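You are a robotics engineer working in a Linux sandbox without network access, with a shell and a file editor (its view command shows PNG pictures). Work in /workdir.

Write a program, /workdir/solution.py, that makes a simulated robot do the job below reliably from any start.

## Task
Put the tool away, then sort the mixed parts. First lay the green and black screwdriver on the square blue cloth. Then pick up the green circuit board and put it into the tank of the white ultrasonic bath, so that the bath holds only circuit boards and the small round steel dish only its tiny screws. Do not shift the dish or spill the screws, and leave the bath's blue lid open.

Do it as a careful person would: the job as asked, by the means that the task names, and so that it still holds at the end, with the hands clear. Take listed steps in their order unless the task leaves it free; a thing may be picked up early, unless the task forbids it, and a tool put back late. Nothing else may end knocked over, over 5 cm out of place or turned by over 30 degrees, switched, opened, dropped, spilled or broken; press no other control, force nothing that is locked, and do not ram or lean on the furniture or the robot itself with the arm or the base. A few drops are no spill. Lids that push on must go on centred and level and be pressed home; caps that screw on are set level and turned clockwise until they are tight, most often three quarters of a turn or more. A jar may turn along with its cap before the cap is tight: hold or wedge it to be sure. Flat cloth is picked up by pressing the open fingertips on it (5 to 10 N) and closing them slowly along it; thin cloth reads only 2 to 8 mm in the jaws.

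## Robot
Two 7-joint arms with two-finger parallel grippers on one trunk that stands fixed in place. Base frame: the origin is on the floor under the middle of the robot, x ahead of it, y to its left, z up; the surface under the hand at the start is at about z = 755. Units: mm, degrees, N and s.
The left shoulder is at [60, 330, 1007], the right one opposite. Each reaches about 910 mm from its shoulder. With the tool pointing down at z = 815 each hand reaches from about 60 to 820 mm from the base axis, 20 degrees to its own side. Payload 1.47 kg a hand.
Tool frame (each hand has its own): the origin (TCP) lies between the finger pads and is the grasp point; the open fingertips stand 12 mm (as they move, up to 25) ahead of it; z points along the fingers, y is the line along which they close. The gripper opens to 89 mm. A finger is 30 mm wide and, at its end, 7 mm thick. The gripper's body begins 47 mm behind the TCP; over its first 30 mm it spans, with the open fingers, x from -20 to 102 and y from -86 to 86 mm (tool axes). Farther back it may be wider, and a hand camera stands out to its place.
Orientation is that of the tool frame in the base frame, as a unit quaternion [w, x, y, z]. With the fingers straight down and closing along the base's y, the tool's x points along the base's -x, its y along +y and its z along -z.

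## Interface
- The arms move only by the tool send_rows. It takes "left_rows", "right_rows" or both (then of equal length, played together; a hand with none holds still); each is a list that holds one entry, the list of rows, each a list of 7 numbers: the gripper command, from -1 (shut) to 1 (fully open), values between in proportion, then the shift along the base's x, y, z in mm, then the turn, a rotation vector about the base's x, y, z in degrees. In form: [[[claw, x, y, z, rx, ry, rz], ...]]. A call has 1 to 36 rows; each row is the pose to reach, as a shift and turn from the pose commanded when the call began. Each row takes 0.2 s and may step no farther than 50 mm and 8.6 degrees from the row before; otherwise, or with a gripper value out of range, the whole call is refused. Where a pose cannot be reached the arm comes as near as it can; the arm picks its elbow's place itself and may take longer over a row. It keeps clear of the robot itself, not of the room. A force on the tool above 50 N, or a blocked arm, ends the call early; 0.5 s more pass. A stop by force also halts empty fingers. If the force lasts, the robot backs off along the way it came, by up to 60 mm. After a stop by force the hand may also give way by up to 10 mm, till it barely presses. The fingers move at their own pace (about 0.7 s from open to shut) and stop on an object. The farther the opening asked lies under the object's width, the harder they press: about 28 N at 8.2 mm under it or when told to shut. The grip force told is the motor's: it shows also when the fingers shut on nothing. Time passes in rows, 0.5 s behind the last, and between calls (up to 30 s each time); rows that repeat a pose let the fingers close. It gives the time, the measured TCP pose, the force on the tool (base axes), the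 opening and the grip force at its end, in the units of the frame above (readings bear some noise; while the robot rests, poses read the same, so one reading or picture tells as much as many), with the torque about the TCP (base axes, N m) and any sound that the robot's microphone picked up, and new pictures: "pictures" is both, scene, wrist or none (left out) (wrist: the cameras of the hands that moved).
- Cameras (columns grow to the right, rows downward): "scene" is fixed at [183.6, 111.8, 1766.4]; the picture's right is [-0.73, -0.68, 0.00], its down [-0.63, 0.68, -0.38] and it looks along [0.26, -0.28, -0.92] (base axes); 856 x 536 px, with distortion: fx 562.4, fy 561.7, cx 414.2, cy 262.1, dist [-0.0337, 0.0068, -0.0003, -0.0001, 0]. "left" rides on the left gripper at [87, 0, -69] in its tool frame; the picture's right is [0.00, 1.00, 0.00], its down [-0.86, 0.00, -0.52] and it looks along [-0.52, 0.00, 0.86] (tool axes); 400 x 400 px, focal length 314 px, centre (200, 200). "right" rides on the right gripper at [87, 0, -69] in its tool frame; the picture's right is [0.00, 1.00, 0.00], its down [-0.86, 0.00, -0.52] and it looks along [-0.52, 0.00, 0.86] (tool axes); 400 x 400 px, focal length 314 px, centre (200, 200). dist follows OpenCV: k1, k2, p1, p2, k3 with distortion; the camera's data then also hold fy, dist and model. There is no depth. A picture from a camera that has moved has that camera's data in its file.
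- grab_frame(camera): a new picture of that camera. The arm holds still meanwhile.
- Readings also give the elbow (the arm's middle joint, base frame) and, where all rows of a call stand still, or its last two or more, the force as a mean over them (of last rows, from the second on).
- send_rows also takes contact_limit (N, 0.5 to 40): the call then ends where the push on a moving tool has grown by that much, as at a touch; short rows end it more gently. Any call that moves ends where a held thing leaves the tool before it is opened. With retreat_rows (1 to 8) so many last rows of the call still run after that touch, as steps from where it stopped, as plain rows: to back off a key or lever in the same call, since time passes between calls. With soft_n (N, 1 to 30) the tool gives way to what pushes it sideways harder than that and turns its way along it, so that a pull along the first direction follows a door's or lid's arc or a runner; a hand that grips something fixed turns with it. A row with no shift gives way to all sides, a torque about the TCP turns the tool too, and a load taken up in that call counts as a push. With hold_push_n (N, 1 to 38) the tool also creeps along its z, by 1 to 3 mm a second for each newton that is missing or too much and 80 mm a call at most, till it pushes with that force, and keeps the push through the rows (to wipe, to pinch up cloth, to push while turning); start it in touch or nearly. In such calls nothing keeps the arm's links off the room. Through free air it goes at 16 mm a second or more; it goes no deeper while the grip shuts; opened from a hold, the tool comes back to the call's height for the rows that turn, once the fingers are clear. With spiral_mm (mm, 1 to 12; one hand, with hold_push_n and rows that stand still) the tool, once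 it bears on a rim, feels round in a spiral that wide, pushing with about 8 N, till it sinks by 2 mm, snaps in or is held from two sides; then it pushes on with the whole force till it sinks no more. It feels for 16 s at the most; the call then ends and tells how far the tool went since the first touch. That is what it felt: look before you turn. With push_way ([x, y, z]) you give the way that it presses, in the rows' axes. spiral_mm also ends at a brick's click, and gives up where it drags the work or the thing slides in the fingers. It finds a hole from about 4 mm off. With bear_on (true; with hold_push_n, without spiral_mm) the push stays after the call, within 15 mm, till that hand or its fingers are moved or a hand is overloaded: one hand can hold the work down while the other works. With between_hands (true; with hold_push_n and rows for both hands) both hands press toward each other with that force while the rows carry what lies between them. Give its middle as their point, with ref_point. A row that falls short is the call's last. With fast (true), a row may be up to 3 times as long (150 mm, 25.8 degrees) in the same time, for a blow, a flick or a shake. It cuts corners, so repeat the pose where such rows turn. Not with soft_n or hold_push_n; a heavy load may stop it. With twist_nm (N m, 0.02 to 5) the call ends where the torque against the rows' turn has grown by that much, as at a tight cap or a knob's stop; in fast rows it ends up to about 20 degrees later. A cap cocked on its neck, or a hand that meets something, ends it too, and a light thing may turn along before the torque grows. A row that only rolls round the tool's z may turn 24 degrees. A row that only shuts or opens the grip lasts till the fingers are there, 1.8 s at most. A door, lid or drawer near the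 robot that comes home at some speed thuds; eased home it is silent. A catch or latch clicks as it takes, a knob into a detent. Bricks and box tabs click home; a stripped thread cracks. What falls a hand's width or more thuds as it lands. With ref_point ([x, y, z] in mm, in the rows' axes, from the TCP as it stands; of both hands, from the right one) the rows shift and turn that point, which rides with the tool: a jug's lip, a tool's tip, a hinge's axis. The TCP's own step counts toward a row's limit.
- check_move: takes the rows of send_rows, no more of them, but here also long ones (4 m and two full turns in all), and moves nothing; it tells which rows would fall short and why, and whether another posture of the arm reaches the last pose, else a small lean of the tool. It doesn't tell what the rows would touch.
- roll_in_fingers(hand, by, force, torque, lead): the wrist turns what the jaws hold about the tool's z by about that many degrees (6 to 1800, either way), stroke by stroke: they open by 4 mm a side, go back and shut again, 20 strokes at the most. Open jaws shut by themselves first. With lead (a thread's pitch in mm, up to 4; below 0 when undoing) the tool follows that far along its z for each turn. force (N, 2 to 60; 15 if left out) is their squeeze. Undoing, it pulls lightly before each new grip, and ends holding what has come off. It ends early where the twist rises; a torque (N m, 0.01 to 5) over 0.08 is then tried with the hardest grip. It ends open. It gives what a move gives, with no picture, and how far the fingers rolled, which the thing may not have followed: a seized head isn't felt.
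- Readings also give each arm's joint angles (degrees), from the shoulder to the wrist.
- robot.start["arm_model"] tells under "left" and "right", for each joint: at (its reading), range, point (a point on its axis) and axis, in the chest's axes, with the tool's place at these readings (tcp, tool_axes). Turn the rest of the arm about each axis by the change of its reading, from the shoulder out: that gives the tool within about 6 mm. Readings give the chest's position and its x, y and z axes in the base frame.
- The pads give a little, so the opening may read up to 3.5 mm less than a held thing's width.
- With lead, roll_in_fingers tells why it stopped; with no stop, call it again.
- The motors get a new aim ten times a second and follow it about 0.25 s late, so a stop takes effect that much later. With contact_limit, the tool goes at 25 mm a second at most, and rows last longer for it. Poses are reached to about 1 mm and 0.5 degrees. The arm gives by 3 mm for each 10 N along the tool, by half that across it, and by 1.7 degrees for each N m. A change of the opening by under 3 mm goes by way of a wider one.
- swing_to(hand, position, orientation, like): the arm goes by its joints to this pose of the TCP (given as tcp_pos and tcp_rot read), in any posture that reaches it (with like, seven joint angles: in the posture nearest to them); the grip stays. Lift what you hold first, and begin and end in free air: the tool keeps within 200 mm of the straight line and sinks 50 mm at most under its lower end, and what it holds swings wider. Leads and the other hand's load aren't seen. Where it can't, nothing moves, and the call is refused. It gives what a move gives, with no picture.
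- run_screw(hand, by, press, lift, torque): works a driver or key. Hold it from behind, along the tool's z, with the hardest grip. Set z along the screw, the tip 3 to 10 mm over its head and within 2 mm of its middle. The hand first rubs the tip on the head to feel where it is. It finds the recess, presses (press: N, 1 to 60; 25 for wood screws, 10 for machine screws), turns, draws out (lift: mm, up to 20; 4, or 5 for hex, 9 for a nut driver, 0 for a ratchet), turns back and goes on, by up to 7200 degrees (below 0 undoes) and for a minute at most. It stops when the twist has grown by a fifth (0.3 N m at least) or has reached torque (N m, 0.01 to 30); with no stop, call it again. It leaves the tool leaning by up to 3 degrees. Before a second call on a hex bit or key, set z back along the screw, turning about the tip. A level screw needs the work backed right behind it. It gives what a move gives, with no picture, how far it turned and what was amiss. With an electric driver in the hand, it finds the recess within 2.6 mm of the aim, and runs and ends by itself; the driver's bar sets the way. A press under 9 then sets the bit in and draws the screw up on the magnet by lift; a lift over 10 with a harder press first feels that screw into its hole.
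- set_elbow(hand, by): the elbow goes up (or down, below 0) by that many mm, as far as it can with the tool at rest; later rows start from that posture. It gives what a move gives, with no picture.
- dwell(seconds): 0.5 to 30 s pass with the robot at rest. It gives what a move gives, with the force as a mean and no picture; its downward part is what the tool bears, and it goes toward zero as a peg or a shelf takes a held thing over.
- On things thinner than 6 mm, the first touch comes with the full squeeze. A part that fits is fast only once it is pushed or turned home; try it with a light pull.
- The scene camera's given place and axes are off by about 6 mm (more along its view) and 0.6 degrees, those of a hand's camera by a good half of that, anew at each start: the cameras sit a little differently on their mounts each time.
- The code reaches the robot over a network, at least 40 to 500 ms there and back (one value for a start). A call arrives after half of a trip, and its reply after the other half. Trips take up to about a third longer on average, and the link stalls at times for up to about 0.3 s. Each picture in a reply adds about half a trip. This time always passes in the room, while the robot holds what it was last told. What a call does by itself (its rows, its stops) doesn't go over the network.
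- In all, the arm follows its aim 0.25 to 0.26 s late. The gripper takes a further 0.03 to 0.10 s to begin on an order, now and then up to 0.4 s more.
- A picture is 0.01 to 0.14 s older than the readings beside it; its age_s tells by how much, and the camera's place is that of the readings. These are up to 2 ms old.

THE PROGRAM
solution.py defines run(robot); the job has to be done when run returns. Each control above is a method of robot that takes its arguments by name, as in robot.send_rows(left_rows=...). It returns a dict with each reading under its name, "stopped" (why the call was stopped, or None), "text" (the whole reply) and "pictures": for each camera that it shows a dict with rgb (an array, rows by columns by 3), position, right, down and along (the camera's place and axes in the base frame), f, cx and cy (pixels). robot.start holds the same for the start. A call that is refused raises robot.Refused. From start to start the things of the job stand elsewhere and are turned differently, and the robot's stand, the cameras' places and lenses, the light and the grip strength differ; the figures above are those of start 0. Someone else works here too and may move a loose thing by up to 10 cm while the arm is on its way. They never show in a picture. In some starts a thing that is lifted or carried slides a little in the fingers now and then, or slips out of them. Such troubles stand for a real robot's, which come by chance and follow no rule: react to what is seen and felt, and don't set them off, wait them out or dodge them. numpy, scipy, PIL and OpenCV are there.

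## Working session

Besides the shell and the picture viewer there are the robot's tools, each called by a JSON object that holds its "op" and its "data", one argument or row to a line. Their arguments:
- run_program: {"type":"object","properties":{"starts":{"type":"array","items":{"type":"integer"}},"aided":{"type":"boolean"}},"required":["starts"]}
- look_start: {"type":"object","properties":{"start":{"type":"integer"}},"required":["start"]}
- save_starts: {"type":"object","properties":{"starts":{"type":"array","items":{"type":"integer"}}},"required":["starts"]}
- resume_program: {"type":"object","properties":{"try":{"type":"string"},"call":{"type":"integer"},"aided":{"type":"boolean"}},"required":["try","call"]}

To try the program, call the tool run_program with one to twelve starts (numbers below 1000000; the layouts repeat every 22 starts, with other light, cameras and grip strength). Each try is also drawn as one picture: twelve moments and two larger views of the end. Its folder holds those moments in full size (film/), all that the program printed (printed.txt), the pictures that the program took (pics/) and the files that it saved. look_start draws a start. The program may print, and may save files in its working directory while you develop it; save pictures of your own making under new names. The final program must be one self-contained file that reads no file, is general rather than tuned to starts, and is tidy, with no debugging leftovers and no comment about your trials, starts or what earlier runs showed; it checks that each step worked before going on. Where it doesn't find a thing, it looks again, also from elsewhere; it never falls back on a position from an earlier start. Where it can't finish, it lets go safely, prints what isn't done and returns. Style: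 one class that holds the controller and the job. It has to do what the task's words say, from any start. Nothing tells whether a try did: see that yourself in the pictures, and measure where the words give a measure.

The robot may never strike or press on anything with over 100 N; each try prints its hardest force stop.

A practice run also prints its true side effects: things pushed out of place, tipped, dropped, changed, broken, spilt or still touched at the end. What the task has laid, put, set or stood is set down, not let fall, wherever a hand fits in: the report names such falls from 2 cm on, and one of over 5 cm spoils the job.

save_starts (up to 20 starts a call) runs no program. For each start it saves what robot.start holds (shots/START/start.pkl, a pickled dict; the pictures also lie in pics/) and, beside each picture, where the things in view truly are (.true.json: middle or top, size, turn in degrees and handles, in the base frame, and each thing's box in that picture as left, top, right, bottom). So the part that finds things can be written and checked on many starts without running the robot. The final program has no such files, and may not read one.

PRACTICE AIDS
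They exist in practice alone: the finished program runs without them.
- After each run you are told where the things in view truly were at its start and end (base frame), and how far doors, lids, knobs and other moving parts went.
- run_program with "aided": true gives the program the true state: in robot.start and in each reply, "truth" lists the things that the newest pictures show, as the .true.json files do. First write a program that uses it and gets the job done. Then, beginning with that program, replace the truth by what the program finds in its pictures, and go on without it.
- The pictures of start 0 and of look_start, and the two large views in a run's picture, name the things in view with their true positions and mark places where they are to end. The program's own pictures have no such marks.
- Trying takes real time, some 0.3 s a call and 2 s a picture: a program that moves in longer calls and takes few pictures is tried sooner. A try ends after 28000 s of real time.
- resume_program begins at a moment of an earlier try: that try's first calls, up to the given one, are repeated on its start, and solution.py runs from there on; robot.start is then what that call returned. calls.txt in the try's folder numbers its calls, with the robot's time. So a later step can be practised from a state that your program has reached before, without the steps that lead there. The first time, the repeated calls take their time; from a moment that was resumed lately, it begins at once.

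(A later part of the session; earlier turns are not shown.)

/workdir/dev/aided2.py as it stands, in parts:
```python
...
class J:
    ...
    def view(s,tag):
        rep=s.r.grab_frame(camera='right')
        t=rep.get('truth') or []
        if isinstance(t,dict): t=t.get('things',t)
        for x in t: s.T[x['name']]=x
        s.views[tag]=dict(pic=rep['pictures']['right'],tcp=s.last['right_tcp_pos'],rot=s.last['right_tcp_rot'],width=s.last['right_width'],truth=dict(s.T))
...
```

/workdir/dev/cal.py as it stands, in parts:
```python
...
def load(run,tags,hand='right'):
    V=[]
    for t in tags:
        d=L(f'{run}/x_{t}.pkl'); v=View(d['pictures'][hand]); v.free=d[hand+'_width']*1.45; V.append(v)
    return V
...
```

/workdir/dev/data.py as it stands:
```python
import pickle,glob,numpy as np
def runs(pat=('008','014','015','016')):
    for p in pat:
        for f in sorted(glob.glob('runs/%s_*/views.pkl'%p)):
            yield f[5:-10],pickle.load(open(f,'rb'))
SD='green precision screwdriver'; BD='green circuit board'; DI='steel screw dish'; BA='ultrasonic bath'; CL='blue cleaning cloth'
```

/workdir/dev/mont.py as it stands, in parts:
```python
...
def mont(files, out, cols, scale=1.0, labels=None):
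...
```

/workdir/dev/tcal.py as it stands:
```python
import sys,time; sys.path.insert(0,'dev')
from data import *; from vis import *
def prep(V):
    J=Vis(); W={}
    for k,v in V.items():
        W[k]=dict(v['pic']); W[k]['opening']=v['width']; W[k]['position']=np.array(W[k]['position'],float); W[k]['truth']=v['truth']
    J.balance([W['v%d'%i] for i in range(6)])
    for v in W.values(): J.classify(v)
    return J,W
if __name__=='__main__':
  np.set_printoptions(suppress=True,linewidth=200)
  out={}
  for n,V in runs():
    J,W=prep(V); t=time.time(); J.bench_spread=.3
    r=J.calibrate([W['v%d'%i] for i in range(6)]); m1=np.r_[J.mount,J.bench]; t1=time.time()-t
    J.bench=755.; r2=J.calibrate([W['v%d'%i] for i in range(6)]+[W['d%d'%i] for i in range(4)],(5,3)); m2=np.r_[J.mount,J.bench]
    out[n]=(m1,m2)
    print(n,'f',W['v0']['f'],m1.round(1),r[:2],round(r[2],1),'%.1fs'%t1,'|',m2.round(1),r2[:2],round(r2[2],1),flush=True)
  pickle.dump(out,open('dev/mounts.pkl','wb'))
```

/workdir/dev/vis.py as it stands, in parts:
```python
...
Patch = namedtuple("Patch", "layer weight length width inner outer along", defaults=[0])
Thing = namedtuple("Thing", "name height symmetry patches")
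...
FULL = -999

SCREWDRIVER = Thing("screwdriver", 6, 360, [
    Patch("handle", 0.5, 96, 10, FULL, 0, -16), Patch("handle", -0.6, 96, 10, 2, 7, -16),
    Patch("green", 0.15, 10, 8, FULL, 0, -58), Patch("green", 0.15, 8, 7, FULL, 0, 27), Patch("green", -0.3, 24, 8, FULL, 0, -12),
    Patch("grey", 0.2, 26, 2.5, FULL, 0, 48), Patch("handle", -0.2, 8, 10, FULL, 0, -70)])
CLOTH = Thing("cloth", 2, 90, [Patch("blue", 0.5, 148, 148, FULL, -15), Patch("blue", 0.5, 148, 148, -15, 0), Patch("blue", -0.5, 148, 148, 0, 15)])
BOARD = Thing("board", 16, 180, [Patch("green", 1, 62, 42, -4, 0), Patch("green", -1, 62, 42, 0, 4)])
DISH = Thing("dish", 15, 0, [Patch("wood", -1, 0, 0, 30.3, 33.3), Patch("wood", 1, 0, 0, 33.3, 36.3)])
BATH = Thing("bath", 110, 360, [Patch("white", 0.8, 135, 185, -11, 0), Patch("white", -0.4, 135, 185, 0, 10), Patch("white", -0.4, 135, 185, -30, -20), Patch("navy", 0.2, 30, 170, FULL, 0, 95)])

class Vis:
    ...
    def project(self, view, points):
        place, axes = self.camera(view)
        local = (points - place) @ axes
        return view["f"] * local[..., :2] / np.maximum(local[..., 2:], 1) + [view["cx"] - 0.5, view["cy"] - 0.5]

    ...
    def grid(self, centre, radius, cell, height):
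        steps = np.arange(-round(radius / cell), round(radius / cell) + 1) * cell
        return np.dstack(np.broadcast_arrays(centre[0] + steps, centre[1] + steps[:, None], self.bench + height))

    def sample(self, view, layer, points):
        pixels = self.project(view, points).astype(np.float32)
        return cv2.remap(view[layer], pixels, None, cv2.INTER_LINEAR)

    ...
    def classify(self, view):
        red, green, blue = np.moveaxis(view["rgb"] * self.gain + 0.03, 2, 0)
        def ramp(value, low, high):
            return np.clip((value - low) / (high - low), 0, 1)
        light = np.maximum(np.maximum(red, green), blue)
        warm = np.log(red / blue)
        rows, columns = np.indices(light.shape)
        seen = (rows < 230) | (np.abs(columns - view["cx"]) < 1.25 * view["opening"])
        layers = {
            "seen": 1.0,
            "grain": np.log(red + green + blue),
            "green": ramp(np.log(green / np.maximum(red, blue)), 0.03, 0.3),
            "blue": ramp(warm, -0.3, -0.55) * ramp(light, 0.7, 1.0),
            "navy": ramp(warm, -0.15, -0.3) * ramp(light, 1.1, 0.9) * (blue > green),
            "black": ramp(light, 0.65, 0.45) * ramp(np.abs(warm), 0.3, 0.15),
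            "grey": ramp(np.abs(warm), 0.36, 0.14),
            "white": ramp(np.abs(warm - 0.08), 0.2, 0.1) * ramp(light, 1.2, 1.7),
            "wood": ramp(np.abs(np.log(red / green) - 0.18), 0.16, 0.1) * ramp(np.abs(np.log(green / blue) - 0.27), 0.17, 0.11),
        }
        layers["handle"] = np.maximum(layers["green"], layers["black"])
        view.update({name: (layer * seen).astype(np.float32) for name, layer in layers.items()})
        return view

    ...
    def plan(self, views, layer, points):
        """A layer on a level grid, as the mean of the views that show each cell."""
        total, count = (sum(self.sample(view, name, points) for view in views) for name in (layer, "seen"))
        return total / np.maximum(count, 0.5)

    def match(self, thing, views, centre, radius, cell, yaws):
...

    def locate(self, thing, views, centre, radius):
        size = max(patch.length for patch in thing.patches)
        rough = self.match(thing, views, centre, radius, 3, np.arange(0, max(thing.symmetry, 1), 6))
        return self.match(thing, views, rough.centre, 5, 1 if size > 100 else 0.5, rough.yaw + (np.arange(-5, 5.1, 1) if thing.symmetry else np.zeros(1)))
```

```bash
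cd /workdir; python - <<'E'
s=open('dev/vis.py').read()
s=s.replace(', Patch("navy", 0.2, 30, 170, FULL, 0, 95)','').replace('Thing("bath", 110, 360','Thing("bath", 110, 180')
s=s.replace('''            "navy": ramp(warm, -0.15, -0.3) * ramp(light, 1.1, 0.9) * (blue > green),
''','')
open('dev/vis.py','w').write(s)
E
cat > dev/t5.py <<'E'
import sys; sys.path.insert(0,'dev')
from tcal import *
M=pickle.load(open('dev/mounts.pkl','rb'))
def wrap(a,p=360): return (a+p/2)%p-p/2
def rep(pl,t,sym,off=0):
    e=pl.centre[:2]-t['centre'][:2]; dy=wrap(pl.yaw-t.get('yaw',0)-off,sym) if sym else 0
    return '%4.1f %4.1f %2.0f° %.2f|'%(*e,dy,pl.score)
R=[]
for n,V in runs():
    J,W=prep(V); J.mount=M[n][int(sys.argv[1])][:6]
    if 'd4' not in W: continue
    def one(th,nm,tags,sym,off=0,rad=30):
        T=W[tags[-1]]['truth']; return rep(J.locate(th,[W[k] for k in tags],T[nm]['centre'],rad),T[nm],sym,off)
    R.append((n[4:],''.join(one(BOARD,BD,t,180) for t in (['d1','d2','d3'],['d0'],['d1'],['d2'],['d3'],['d4'],['d5'])),
      ''.join(one(DISH,DI,t,0,0,20) for t in (['d0','d1','d2','d3'],['d1'],['d2'],['d3'],['d4'],['e0']) if t[0] in W),
      ''.join(one(SCREWDRIVER,SD,[t],360,0,120) for t in ('s0_0','s0_1','sr'))+'  '+''.join(one(BATH,BA,t,180,90) for t in (['b0','b1','b2'],['b0'],['b1'],['b2']))))
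for i in (1,2,3):
    for r in R: print(r[0],r[i])
    print()
E
python dev/t5.py 0
```

```text
start64  1.0  0.5  0° 0.75| 2.5  2.5  5° 0.28| 1.0  1.0  0° 0.75| 1.0  0.0  0° 0.77| 1.0  0.0  0° 0.78| 0.5 -0.5  0° 0.69| 0.0 -0.5  1° 0.62|
start66  0.0  1.0  0° 0.74| 0.0  1.5  1° 0.30|-0.5  1.0  0° 0.72|-0.5  1.0  0° 0.74| 0.0  1.0  0° 0.77| 0.0  0.5  0° 0.69|-0.5  0.5  1° 0.69|
start69  1.0  1.0  0° 0.74| 1.0  1.5  0° 0.31| 0.5  1.0  0° 0.72| 1.0  1.0  0° 0.74| 1.0  1.0  0° 0.77| 0.5  0.5  0° 0.70| 0.5  0.0  1° 0.67|
start73 -0.5 -0.5  0° 0.73|-1.0 -0.5  0° 0.35|-0.5 -1.0  0° 0.72|-0.5  0.0  0° 0.75| 0.0 -0.5  0° 0.75| 0.0  0.0  0° 0.71| 0.0  0.0  0° 0.70|
start67  1.5  0.5  0° 0.74| 2.0  3.0  5° 0.30| 1.0  0.0  0° 0.74| 1.5  0.5  0° 0.75| 1.5  0.5  0° 0.77| 1.5 -0.5  0° 0.68| 1.0 -0.5  0° 0.67|
start68  0.0  0.0  0° 0.76| 0.5  2.5  3° 0.31|-0.5  0.0  1° 0.74| 0.0  0.0  0° 0.76| 0.0  0.0  0° 0.78|-1.0 -1.0  0° 0.67|-0.5 -1.0  1° 0.63|
start74  0.5 -2.0  0° 0.75| 1.0  0.0  4° 0.30| 0.0 -2.0  0° 0.73| 0.5 -2.0  0° 0.75| 0.5 -2.5  0° 0.77| 0.0 -3.0  0° 0.68| 0.0 -3.0  1° 0.66|
start77  0.5 -1.0  0° 0.72| 0.5  1.5  5° 0.25| 0.5 -1.5  0° 0.71| 0.5 -0.5  0° 0.73| 1.0 -1.0  0° 0.74| 0.5 -1.0  0° 0.72| 0.5 -1.0  1° 0.66|
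start79  1.5  0.5  0° 0.76| 1.0  1.5  2° 0.29| 1.5 -0.5  1° 0.75| 1.0  1.0  0° 0.77| 1.5  1.0  0° 0.79| 2.0  1.0  0° 0.75| 2.0  0.5  0° 0.69|
start80 -0.5  0.0  0° 0.75| 0.0  2.0  4° 0.32|-0.5  0.0  0° 0.73|-0.5  0.0  0° 0.75|-0.5 -0.5  0° 0.77|-1.5 -1.5  0° 0.68|-1.0 -1.0  1° 0.63|
start81  2.0 -1.0  0° 0.71| 3.0  1.0  4° 0.29| 1.5 -1.0  0° 0.69| 2.0 -1.0  0° 0.70| 2.0 -1.0  0° 0.73| 1.5 -1.5  0° 0.65| 1.0 -2.0  1° 0.64|
start84 -0.5  0.0  0° 0.80| 0.5  2.0  4° 0.32|-0.5  0.0  1° 0.77|-0.5  0.0  0° 0.80|-0.5  0.0  0° 0.82|-0.5 -1.0  0° 0.72|-0.5 -0.5  1° 0.66|
start85 -0.5  0.0  0° 0.77| 0.0  1.5  3° 0.36|-0.5  0.5  0° 0.76|-1.0  0.0  0° 0.77|-0.5  0.5  0° 0.79|-1.0 -1.0  0° 0.66|-1.0 -1.0  1° 0.62|
start87  0.0  0.5  0° 0.78| 0.0  2.5  5° 0.33| 0.0  0.5  0° 0.77| 0.0  1.0  0° 0.78| 0.0  1.0  0° 0.80| 0.0  0.5  0° 0.72| 0.0  0.5  1° 0.68|
start64  1.0  0.5  0° 0.78| 2.5  3.0  6° 0.26| 1.0  1.0  0° 0.77| 1.0  0.5  0° 0.78| 1.0  0.5  0° 0.80| 0.0 -0.5  0° 0.70| 0.5 -0.5  1° 0.64|
start77  0.5 -1.0  0° 0.72| 0.0  1.5  5° 0.24| 0.0 -1.5  0° 0.72| 0.0 -0.5  0° 0.74| 0.5 -1.0  0° 0.76| 0.5 -1.0  0° 0.72| 1.0 -1.0  1° 0.66|
start81  2.0 -1.0  0° 0.70| 3.0  1.5  4° 0.29| 1.5 -1.5  0° 0.70| 2.5 -1.0  0° 0.73| 2.5 -1.0  0° 0.74| 2.0 -1.5  0° 0.67| 2.0 -1.5  1° 0.65|

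start64  1.0  0.5  0° 0.69| 1.0  1.0  0° 0.69| 1.0  0.5  0° 0.70| 0.5  0.5  0° 0.72| 0.5  0.5  0° 0.64|
start66 -1.0  1.0  0° 0.68|-1.0  1.0  0° 0.69|-1.0  1.0  0° 0.70|-0.5  1.5  0° 0.72|-1.0  1.0  0° 0.57|-0.5  1.0  0° 0.82|
start69  0.5  1.5  0° 0.67| 0.0  1.5  0° 0.67| 0.5  1.5  0° 0.68| 1.0  1.5  0° 0.72| 0.0  1.5  0° 0.58| 0.5  1.5  0° 0.83|
start73 -1.0  0.0  0° 0.69|-1.0 -0.5  0° 0.71|-1.0  0.5  0° 0.72|-0.5  0.0  0° 0.74|-0.5  1.0  0° 0.65|-1.0  0.0  0° 0.86|
start67  1.0  1.0  0° 0.66| 1.0  0.0  0° 0.68| 1.0  1.0  0° 0.70| 1.0  1.0  0° 0.72| 1.0  1.0  0° 0.63| 1.5  0.5  0° 0.84|
start68 -0.5  0.5  0° 0.67|-1.0  0.5  0° 0.68|-0.5  0.5  0° 0.69|-0.5  0.5  0° 0.71|-1.0  0.0  0° 0.60|-0.5  0.5  0° 0.85|
start74  0.0 -2.0  0° 0.67| 0.0 -2.0  0° 0.68| 0.0 -1.5  0° 0.68| 0.0 -2.0  0° 0.71|-1.0 -2.5  0° 0.57| 0.0 -2.0  0° 0.82|
start77  0.0 -0.5  0° 0.66| 0.0 -1.0  0° 0.69| 0.0  0.0  0° 0.70| 0.5 -0.5  0° 0.72| 0.5  0.0  0° 0.65| 0.5  0.0  0° 0.85|
start79  0.5  1.0  0° 0.67| 1.0  0.0  0° 0.72| 1.0  1.5  0° 0.73| 1.0  1.0  0° 0.75| 2.0  2.5  0° 0.71| 1.0  1.0  0° 0.85|
start80 -1.0  0.0  0° 0.67|-1.0  0.0  0° 0.68|-1.0  0.5  0° 0.69|-0.5  0.0  0° 0.70|-1.5  0.0  0° 0.60|-1.0  0.0  0° 0.84|
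start81  1.5 -1.0  0° 0.66| 1.5 -1.0  0° 0.68| 1.5 -0.5  0° 0.67| 1.5 -1.0  0° 0.70| 0.5 -1.5  0° 0.53|
start84 -1.0  0.5  0° 0.70|-0.5  0.5  0° 0.69|-0.5  0.5  0° 0.72|-1.0  0.5  0° 0.74|-0.5  0.5  0° 0.64|-1.0  0.5  0° 0.87|
start85 -1.0  0.5  0° 0.70|-1.0  0.5  0° 0.69|-1.0  0.5  0° 0.70|-1.0  1.0  0° 0.73|-1.5  0.0  0° 0.61|-1.0  0.5  0° 0.87|
start87 -0.5  1.0  0° 0.69| 0.0  0.5  0° 0.70|-0.5  1.5  0° 0.72|-0.5  1.5  0° 0.73|-0.5  1.5  0° 0.65|-0.5  1.5  0° 0.87|
start64  1.0  0.5  0° 0.68| 1.0  1.0  0° 0.68| 1.0  0.5  0° 0.70| 0.5  0.5  0° 0.72| 0.0  0.5  0° 0.63| 0.5  0.5  0° 0.85|
start77 -0.5 -0.5  0° 0.66|-0.5 -1.5  0° 0.69|-0.5  0.0  0° 0.70| 0.0 -0.5  0° 0.72| 0.0  0.0  0° 0.64| 0.0 -0.5  0° 0.84|
start81  2.0 -1.0  0° 0.66| 1.0 -1.0  0° 0.69| 2.0 -0.5  0° 0.70| 2.0 -0.5  0° 0.71| 1.5 -0.5  0° 0.58| 2.0 -1.0  0° 0.84|

start64  1.0  1.0  0° 0.84| 1.5 -0.5  0° 0.81| 1.5  0.0  0° 0.79|   1.0  1.0  0° 0.59| 1.0  1.0  0° 0.61| 1.0  1.0  0° 0.58| 0.0  1.0  0° 0.60|
start66 -1.0  0.0  0° 0.93|-2.0 -1.0  0° 0.92| 1.0  0.0  0° 0.84|  -1.0  2.0  0° 0.52| 0.0  2.0  0° 0.54| 0.0  1.0  0° 0.49|-1.0  2.0  0° 0.53|
start69  1.0  0.0  0° 0.89| 2.0  1.0  1° 0.53| 2.0  0.5  0° 0.77|   0.0  2.0  0° 0.59| 0.0  2.0  0° 0.66| 1.0  2.0  0° 0.51| 0.0  2.0  0° 0.59|
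start73 -1.0  0.0  0° 0.87|-1.0  0.5  0° 0.88| 0.5 -0.5  0° 0.82|  -1.0  1.0  0° 0.55|-3.0  1.0  0° 0.60|-1.0  1.0  0° 0.51|-2.0  0.0  0° 0.55|
start67  1.5 -0.5  0° 0.86| 1.0 -2.0  0° 0.88| 2.0  0.5  0° 0.81|   1.0  1.0  0° 0.56| 1.0  1.0  0° 0.53| 1.0  1.0  0° 0.58| 1.0  1.0  0° 0.56|
start68 -0.5  1.0  0° 0.85|-0.5  1.5  0° 0.80| 0.0  0.5  0° 0.83|   0.0  1.0  0° 0.59| 0.0  1.0  0° 0.61| 0.0  1.0  0° 0.60| 0.0  1.0  0° 0.57|
start74  0.0 -1.0 -1° 0.89| 1.0 -0.5 -1° 0.86| 0.0 -1.5  0° 0.83|   0.0 -1.0  0° 0.56| 0.0 -2.0  0° 0.62| 0.0 -1.0  0° 0.54| 0.0 -1.0  0° 0.51|
start77  0.0 -1.5  0° 0.89| 0.0 -2.5  0° 0.90| 1.5 -2.0  0° 0.82|   0.0  0.0  0° 0.54| 0.0  0.0  0° 0.56| 0.0 -1.0  0° 0.51|-1.0  0.0  0° 0.55|
start79  1.5  0.5  0° 0.85| 2.0 -0.5  0° 0.84| 1.5  0.0  0° 0.82|   1.0  1.0  0° 0.53| 0.0  1.0  0° 0.60| 1.0  1.0  0° 0.48| 1.0  1.0  0° 0.51|
start80 -0.5  0.0  0° 0.88| 0.0 -0.5  0° 0.78|-0.5 -0.5  0° 0.83|  -1.0  0.0  0° 0.59| 0.0  0.0  0° 0.57| 0.0  0.0  0° 0.57|-1.0  0.0  0° 0.62|
start81  3.0 -2.5  0° 0.88| 3.5 -3.5  0° 0.84| 3.5 -2.0  1° 0.83|   1.0  0.0  0° 0.58| 0.0  0.0  0° 0.65| 2.0  0.0  0° 0.52| 1.0  0.0  0° 0.59|
start84 -0.5  1.0  0° 0.85| 0.0  0.0  0° 0.83|-1.0  0.5  0° 0.82|  -1.0  1.0  0° 0.55|-2.0  1.0  0° 0.61| 0.0  1.0  0° 0.52|-2.0  0.0  0° 0.54|
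start85  0.5  1.0  0° 0.82| 0.5  2.0  0° 0.49|-0.5 -1.0  0° 0.75|  -1.0  1.0  0° 0.51|-2.0  1.0  0° 0.59| 0.0  1.0  0° 0.45|-1.0  1.0  0° 0.48|
start87  1.0  1.0  0° 0.84| 0.5  2.0  0° 0.46| 0.0  0.5  0° 0.79|   0.0  1.0  0° 0.57|-1.0  1.0  0° 0.60| 1.0  1.0  0° 0.54| 0.0  1.0  0° 0.56|
start64  1.0  1.0  0° 0.84| 1.5 -0.5  0° 0.80| 1.5 -0.5  0° 0.68|   1.0  1.0  0° 0.60| 1.0  1.0  0° 0.59| 1.0  1.0  0° 0.58| 0.0  1.0  0° 0.61|
start77  0.0 -1.5  0° 0.88|-1.0 -32.0 -180° 0.75| 0.5 -1.0  0° 0.81|   0.0  0.0  0° 0.58|-1.0 -1.0  0° 0.63| 0.0 -1.0  0° 0.57| 0.0  0.0  0° 0.56|
start81  3.0 -1.5  0° 0.88| 4.0 -3.5  0° 0.86| 3.0 -2.0  0° 0.84|   2.0  0.0  0° 0.57| 0.0 -1.0  0° 0.64| 2.0 -1.0  0° 0.51| 2.0  0.0  0° 0.58|
```

```bash
cd /workdir; cat > dev/t6.py <<'E'
import sys; sys.path.insert(0,'dev')
from tcal import *; from mont import mont
ims=[];L=[]
for n,V in runs():
    if n[4:] in('start69','start85','start87') or n=='016_start77':
        J,W=prep(V)
        for k in ('s0_1','sh0'):
            if k in W:
                v=W[k]; ims+=[v['rgb'][:,:,::-1].copy(),(np.dstack([v['grey']*.5,v['green'],v['black']])*255).astype(np.uint8)]; L+=[n+k,'']
mont(ims,'dev/m1.png',4,0.8,L)
E
python dev/t6.py
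```

```text
(no output)
```

View /workdir/dev/m1.png

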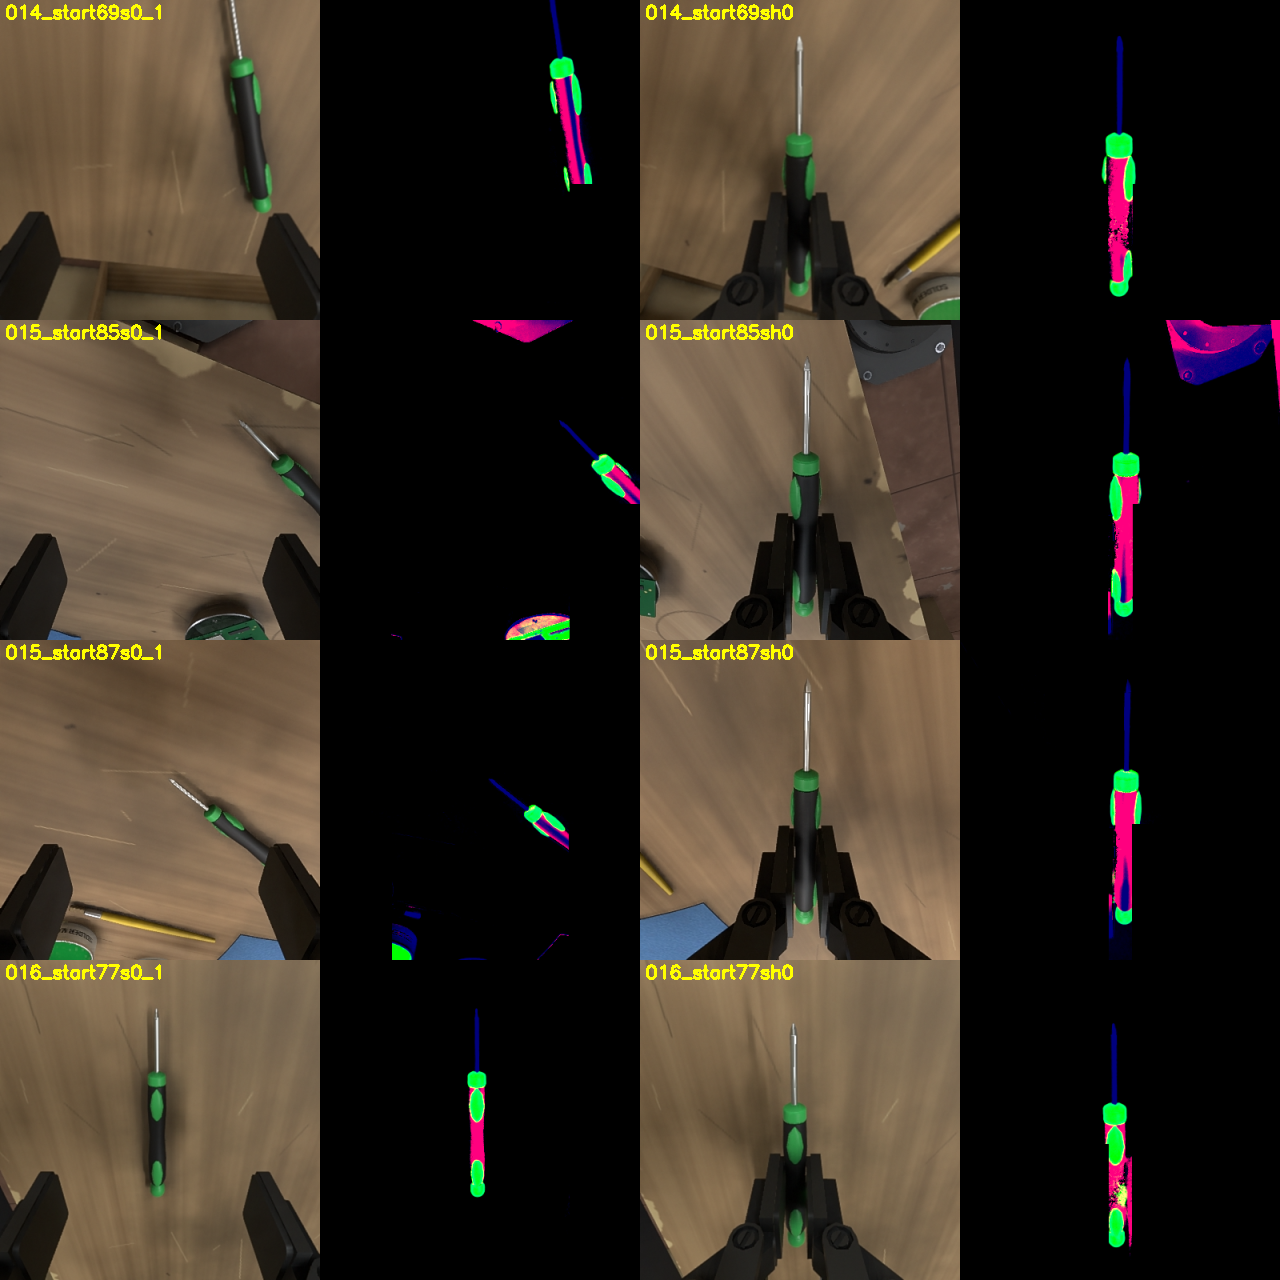

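```bash
cd /workdir; python - <<'E'
s=open('dev/vis.py').read()
a=s.index('SCREWDRIVER = '); b=s.index('CLOTH = ')
s=s[:a]+'''SCREWDRIVER = Thing("screwdriver", 6, 360, [
    Patch("handle", 0.7, 96, 10, FULL, 0), Patch("handle", -0.7, 96, 10, 2, 7), Patch("handle", -0.2, 0, 0, FULL, 5, -55),
    Patch("green", 0.15, 0, 0, FULL, 4, -43), Patch("green", 0.15, 0, 0, FULL, 4, 43), Patch("green", -0.3, 24, 8, FULL, 0),
    Patch("grey", 0.2, 26, 2.5, FULL, 0, 64), Patch("grey", -0.2, 26, 2.5, FULL, 0, -64)])
'''+s[b:]
s=s.replace("0.03, 0.3),","0.0, 0.16),")
a=s.index('    def locate(')
s=s[:a]+'''    def locate(self, thing, views, centre, radius):
        rough = self.match(thing, views, centre, radius, 3, np.arange(0, thing.symmetry, 6))
        yaws = [rough.yaw + end + nudge for end in range(0, thing.symmetry, 180) for nudge in range(-5, 6)]
        return self.match(thing, views, rough.centre, 5, 1 if thing.patches[0].length > 100 else 0.5, yaws)

    def carve(self, views):
        """Upper bound of the height of what stands on the bench: space is free where a view sees bench or cloth through it."""
        relief = 0
        for height in range(10, 260, 10):
            points = self.grid([550, -50], 600, 6, height)
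            free = np.max([self.sample(view, "bare", points) for view in views], 0) > 0.5
            relief = np.where(free, relief, height)
        return relief
'''
s=s.replace('Thing("dish", 15, 0,','Thing("dish", 15, 1,')
s=s.replace('''        view.update({name''','''        layers["bare"] = cv2.erode(cv2.blur(np.maximum(layers["wood"], layers["blue"]), (3, 3)), np.ones((3, 3)))
        view.update({name''')
open('dev/vis.py','w').write(s)
s=open('dev/t5.py').read()
s=s.replace("e=pl.centre[:2]-t['centre'][:2];","e=pl.centre[:2]-t['centre'][:2]+(16*np.array([np.cos(np.radians(t['yaw'])),np.sin(np.radians(t['yaw']))]) if sym==360 else 0);")
s=s.replace("for i in (1,2,3):\n    for r in R:","for i in (1,3):\n    for r in R[::2]+R[-2:-1]:")
open('dev/t5.py','w').write(s)
E
python dev/t5.py 0
cat > dev/t7.py <<'E'
import sys; sys.path.insert(0,'dev')
from tcal import *; from mont import mont
M=pickle.load(open('dev/mounts.pkl','rb'))
ims=[];L=[]
for n,V in list(runs(('014','015')))[:12:2]:
    J,W=prep(V); J.mount=M[n][0][:6]; S=[W['v%d'%i] for i in range(6)]; t=time.time()
    r=J.carve(S); im=cv2.applyColorMap(r.astype(np.uint8),cv2.COLORMAP_JET)
    pts=J.grid([550,-50],600,6,0)
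    for v in S:
        v['r'],v['g'],v['b']=[v['rgb'][:,:,i]*v['seen'] for i in range(3)]
    rgb=np.dstack([J.plan(S,c,pts) for c in 'bgr']).astype(np.uint8)
    im[r==0]=rgb[r==0]
    ims.append(im[::-1]); L.append(n)
print(time.time()-t)
mont(ims,'dev/m1.png',3,2.5,L)
E
python dev/t7.py
```

```text
start64  1.0  0.0  0° 0.67| 2.5  2.5  5° 0.35| 1.0  1.0  0° 0.66| 1.0  0.0  0° 0.68| 1.0  0.0  0° 0.69| 0.5 -1.0  0° 0.64|-0.5 -1.5  0° 0.57|
start69  1.0  1.0  0° 0.68| 1.0  1.5  0° 0.41| 0.5  1.0  0° 0.67| 1.0  1.0  0° 0.68| 1.0  1.0  0° 0.71| 0.5  0.5  0° 0.66| 0.5  0.0  1° 0.62|
start67  1.5  0.5  0° 0.67| 1.5  3.5  6° 0.35| 1.0  0.0  0° 0.67| 1.5  0.5  0° 0.68| 1.5  0.5  0° 0.69| 1.0 -0.5  0° 0.66| 1.0 -0.5  0° 0.63|
start74  0.5 -2.0  0° 0.69| 0.0 -1.5  0° 0.39| 0.0 -2.0  0° 0.67| 0.5 -2.0  0° 0.69| 0.5 -2.5  0° 0.71|-0.5 -3.5  0° 0.63| 0.0 -3.0  1° 0.60|
start79  1.5  0.5  0° 0.68| 0.0  0.5  0° 0.39| 1.5 -0.5  1° 0.68| 1.0  1.0  0° 0.70| 1.5  0.5  1° 0.71| 2.0  0.5  1° 0.71| 2.0  0.5  0° 0.65|
start81  1.5 -1.0  0° 0.65| 2.5  0.5  2° 0.38| 1.5 -1.0  0° 0.64| 1.5 -1.0  0° 0.65| 2.0 -1.0  0° 0.66| 1.0 -2.0  0° 0.62| 1.0 -2.0  1° 0.59|
start85 -0.5  0.0  1° 0.69|-0.5  0.5  0° 0.46|-0.5  0.0  1° 0.67|-1.0  0.0  0° 0.70|-0.5  0.5  1° 0.70|-1.5 -1.5  0° 0.61|-1.5 -1.0  2° 0.54|
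start64  1.0  0.5  0° 0.70| 3.0  2.5  6° 0.34| 1.0  1.0  0° 0.70| 1.0  0.0  1° 0.71| 1.0  0.5  0° 0.70| 0.0 -0.5  0° 0.66| 0.0 -1.0  0° 0.60|
start81  2.0 -1.0  0° 0.65| 3.0  1.5  4° 0.39| 1.5 -1.5  0° 0.64| 2.5 -1.0  0° 0.68| 2.5 -1.0  0° 0.67| 2.0 -1.5  0° 0.64| 2.0 -1.5  1° 0.60|
start77  0.0 -1.0  0° 0.65| 0.5  1.0  4° 0.35| 0.0 -1.5  0° 0.65| 0.0 -0.5  0° 0.66| 0.5 -1.0  0° 0.68| 0.5 -1.0  0° 0.68| 1.0 -1.0  1° 0.61|

start64  1.3 -0.8  0° 0.99| 1.3 -0.8  0° 0.96| 2.3 -0.8  0° 0.94|   1.0  1.0  0° 0.59| 1.0  1.0  0° 0.61| 1.0  1.0  0° 0.58| 0.0  1.0  0° 0.60|
start69  0.8  0.3  0° 1.06| 2.5  0.9  1° 0.63| 2.2  0.3  0° 0.92|   0.0  2.0  0° 0.59| 0.0  2.0  0° 0.66| 1.0  2.0  0° 0.51| 0.0  2.0  0° 0.59|
start67  1.1 -1.0  0° 1.03| 1.1 -2.0  0° 1.07| 2.2  0.3  0° 0.98|   1.0  1.0  0° 0.56| 1.0  1.0  0° 0.53| 1.0  1.0  0° 0.58| 1.0  1.0  0° 0.56|
start74  1.5 -0.8 -1° 1.03| 2.0 -0.3 -1° 1.00| 0.8 -2.3  0° 0.96|   0.0 -1.0  0° 0.56| 0.0 -2.0  0° 0.62| 0.0 -1.0  0° 0.54| 0.0 -1.0  0° 0.51|
start79  1.4  0.4  0° 1.01| 1.9 -0.6  0° 1.01| 1.7 -0.2  0° 0.98|   1.0  1.0  0° 0.53| 0.0  1.0  0° 0.60| 1.0  1.0  0° 0.48| 1.0  1.0  0° 0.51|
start81  2.7 -2.0  0° 1.05| 3.7 -4.0  0° 1.02| 3.7 -1.7  1° 0.99|   1.0  0.0  0° 0.58| 0.0  0.0  0° 0.65| 2.0  0.0  0° 0.52| 1.0  0.0  0° 0.59|
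start85  1.5  1.5  0° 0.99| 0.0  0.7  0° 0.56|-0.3 -1.2  0° 0.90|  -1.0  1.0  0° 0.51|-2.0  1.0  0° 0.59| 0.0  1.0  0° 0.45|-1.0  1.0  0° 0.48|
start64  1.3 -0.8  0° 0.99| 1.3 -0.8  0° 0.96| 1.8 -0.8  0° 0.82|   1.0  1.0  0° 0.60| 1.0  1.0  0° 0.59| 1.0  1.0  0° 0.58| 0.0  1.0  0° 0.61|
start81  3.2 -2.0  0° 1.05| 3.7 -3.0  0° 1.03| 2.7 -1.7  0° 1.00|   2.0  0.0  0° 0.57| 0.0 -1.0  0° 0.64| 2.0 -1.0  0° 0.51| 2.0  0.0  0° 0.58|
start77  0.1 -1.5  0° 1.06| 0.6 -2.5  0° 1.09| 0.7 -1.2  0° 0.98|   0.0  0.0  0° 0.58|-1.0 -1.0  0° 0.63| 0.0 -1.0  0° 0.57| 0.0  0.0  0° 0.56|

0.21712183952331543
```

View /workdir/dev/m1.png

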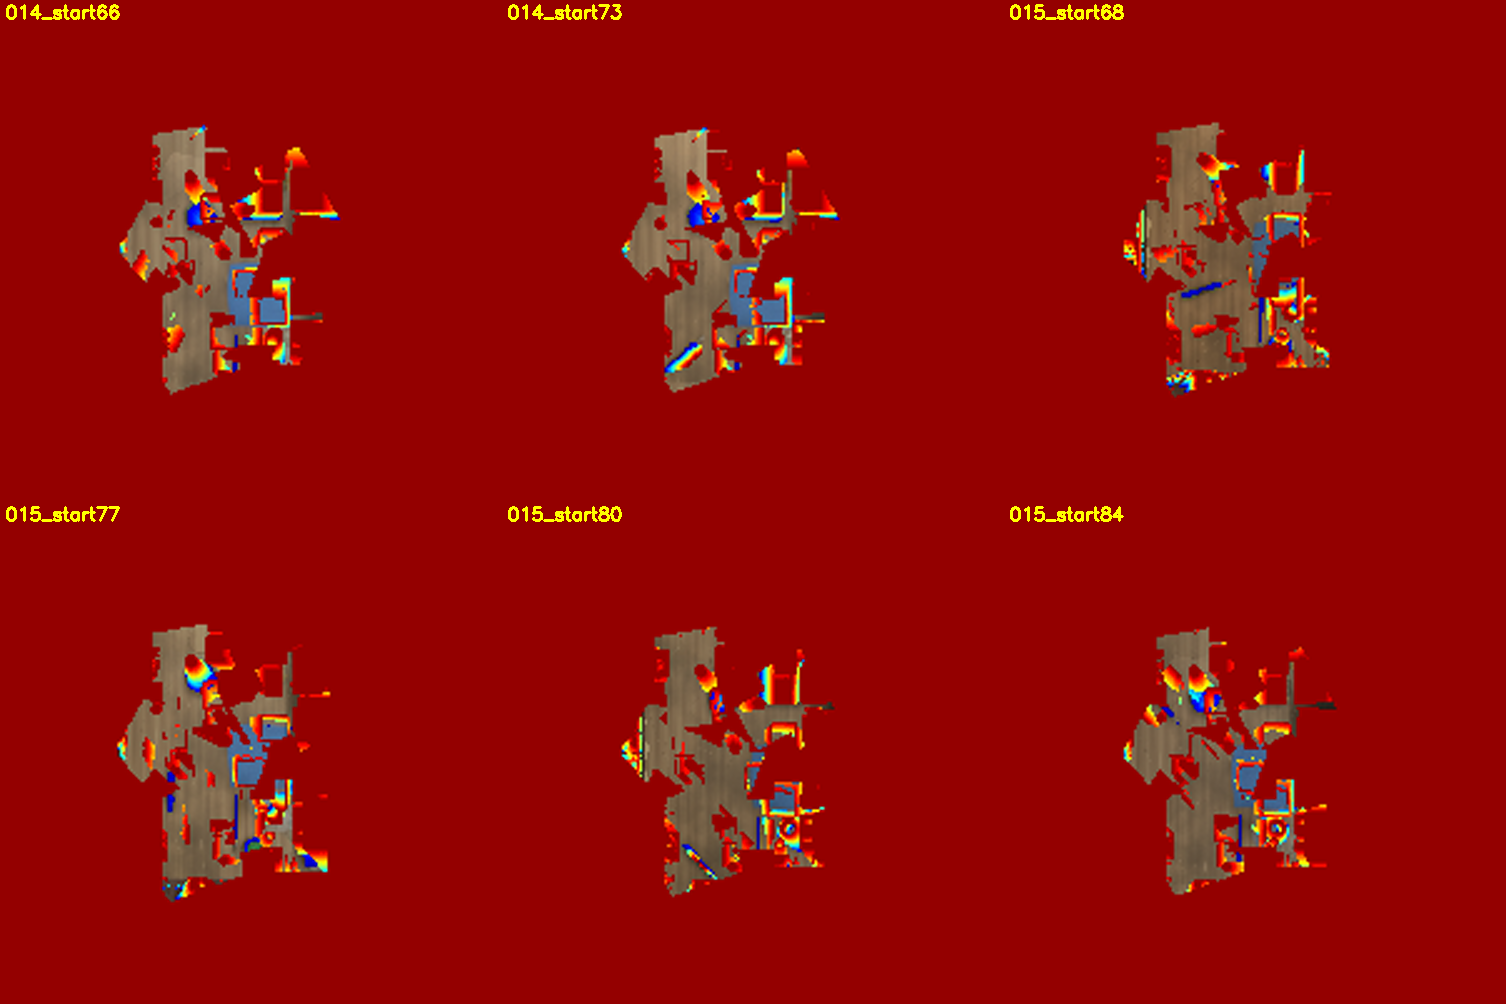

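```bash
cd /workdir; python - <<'E'
s=open('dev/vis.py').read()
s=s.replace('''        relief = 0
''','''        relief, solid = 0, True
''').replace('''            free = np.max([self.sample(view, "bare", points) for view in views], 0) > 0.5
            relief = np.where(free, relief, height)
''','''            solid &= np.max([self.sample(view, "bare", points) for view in views], 0) < 0.5
            relief += 10 * solid
''').replace("0.0, 0.16),","0.02, 0.26),")
open('dev/vis.py','w').write(s)
E
python dev/t7.py
```

```text
0.21657848358154297
```

View /workdir/dev/m1.png

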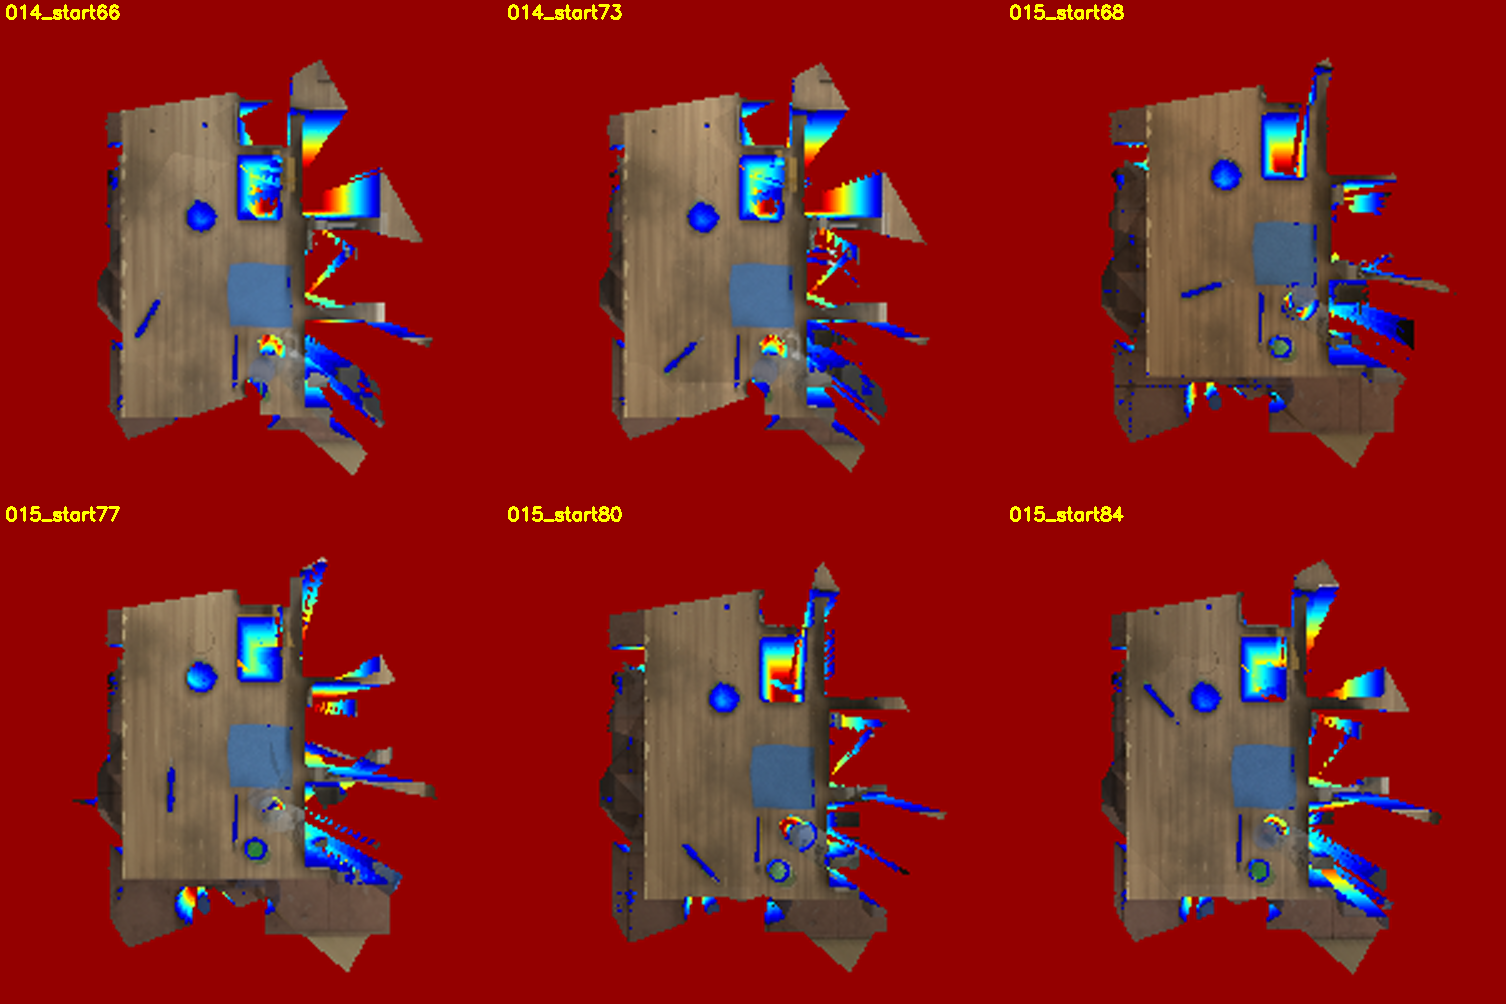

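```bash
cd /workdir; cat > dev/t8.py <<'E'
import sys; sys.path.insert(0,'dev')
from tcal import *; from mont import mont
ims=[];L=[]
for n,V in list(runs(('015',)))[1:7:2]:
    J,W=prep(V)
    for k in ('v0','v1'):
        v=W[k]; c=cv2.blur(v['rgb']*J.gain+.03,(3,3))
        rg=np.log(c[...,0]/c[...,1]); gb=np.log(c[...,1]/c[...,2])
        f=lambda x,lo,hi: cv2.applyColorMap((np.clip((x-lo)/(hi-lo),0,1)*255).astype(np.uint8),cv2.COLORMAP_JET)
        ims+=[v['rgb'][:,:,::-1].copy(),f(rg,0,.4),f(gb,0,.4)]; L+=[n+k,'r/g 0..0.4','g/b 0..0.4']
    cap=V['v5']['truth']['blue bottle cap']['centre']; p=J.project(W['v1'],np.array(cap)+[0,0,8.]).astype(int); c=W['v1']['rgb'][p[1],p[0]]*J.gain+.03; print(c.round(2),np.log(c[:2]/c[1:]).round(2))
mont(ims,'dev/m1.png',6,0.7,L)
E
python dev/t8.py
```

```text
[0.69 1.09 1.91] [-0.46 -0.56]
[0.52 0.99 1.76] [-0.64 -0.57]
[0.64 1.02 1.76] [-0.46 -0.55]
```

View /workdir/dev/m1.png

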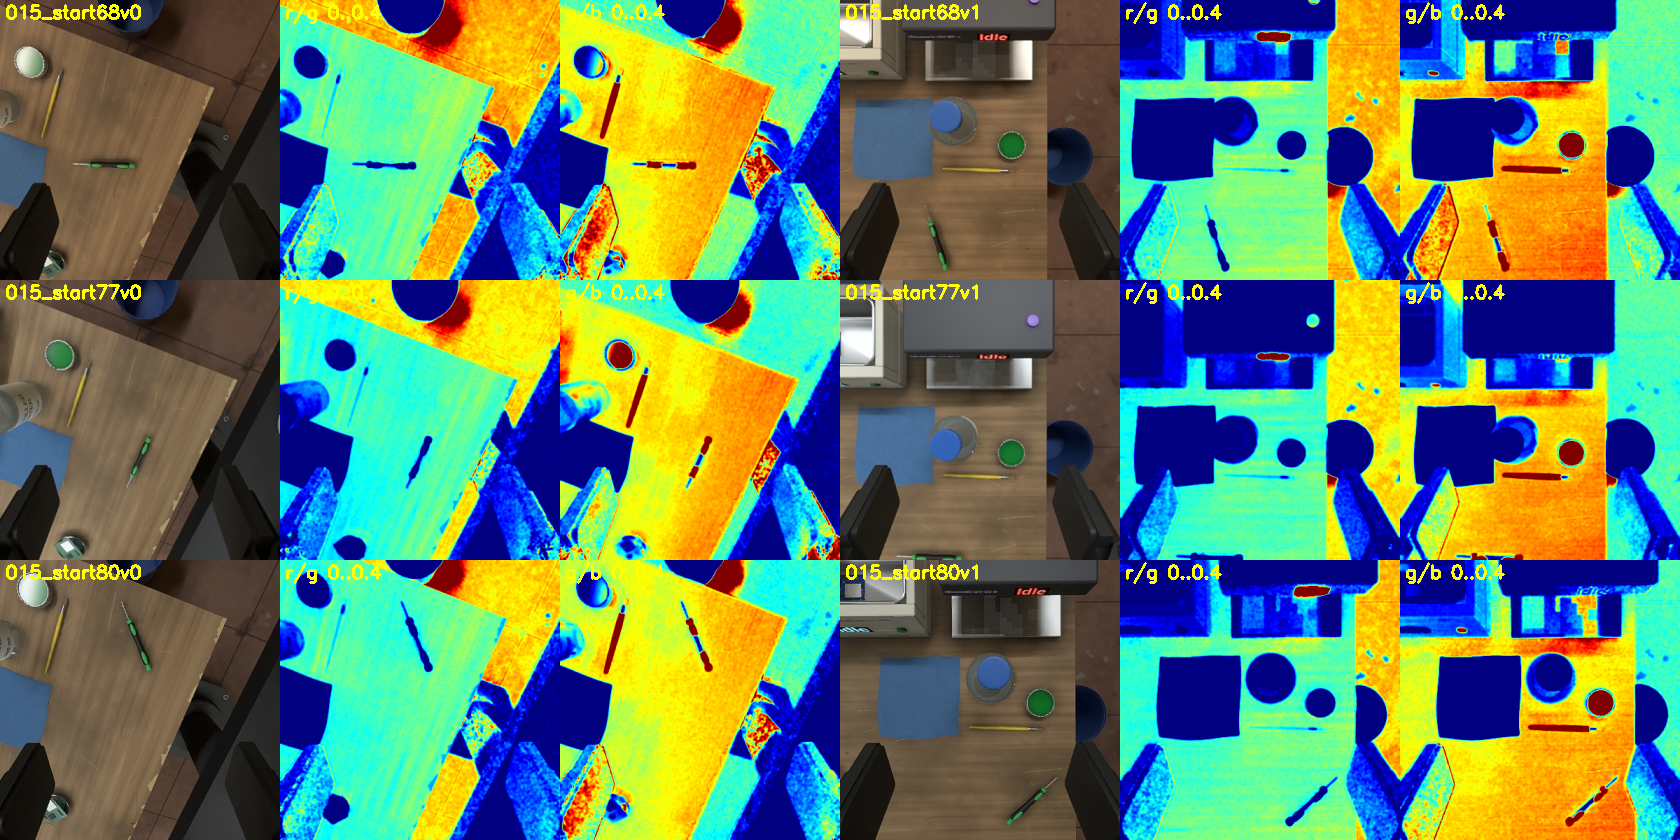

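```bash
cd /workdir; python - <<'E'
s=open('dev/vis.py').read()
a=s.index('        layers["bare"]'); b=s.index('        view.update({name')
s=s[:a]+'''        tint = cv2.blur(np.log(np.dstack([red / green, green / blue])), (3, 3))
        bare = (np.abs(tint - [0.18, 0.28]) < [0.07, 0.09]).all(2) | (np.abs(tint - [-0.39, -0.32]) < [0.14, 0.1]).all(2)
        layers["bare"] = cv2.medianBlur(bare.astype(np.uint8), 5)
'''+s[b:]
open('dev/vis.py','w').write(s)
E
sed -i 's/ims.append(im\[::-1\])/ims.append(im[::-1][30:180,30:170])/; s/3,2.5,L/3,3.6,L/' dev/t7.py; python dev/t7.py
```

```text
0.21506810188293457
```

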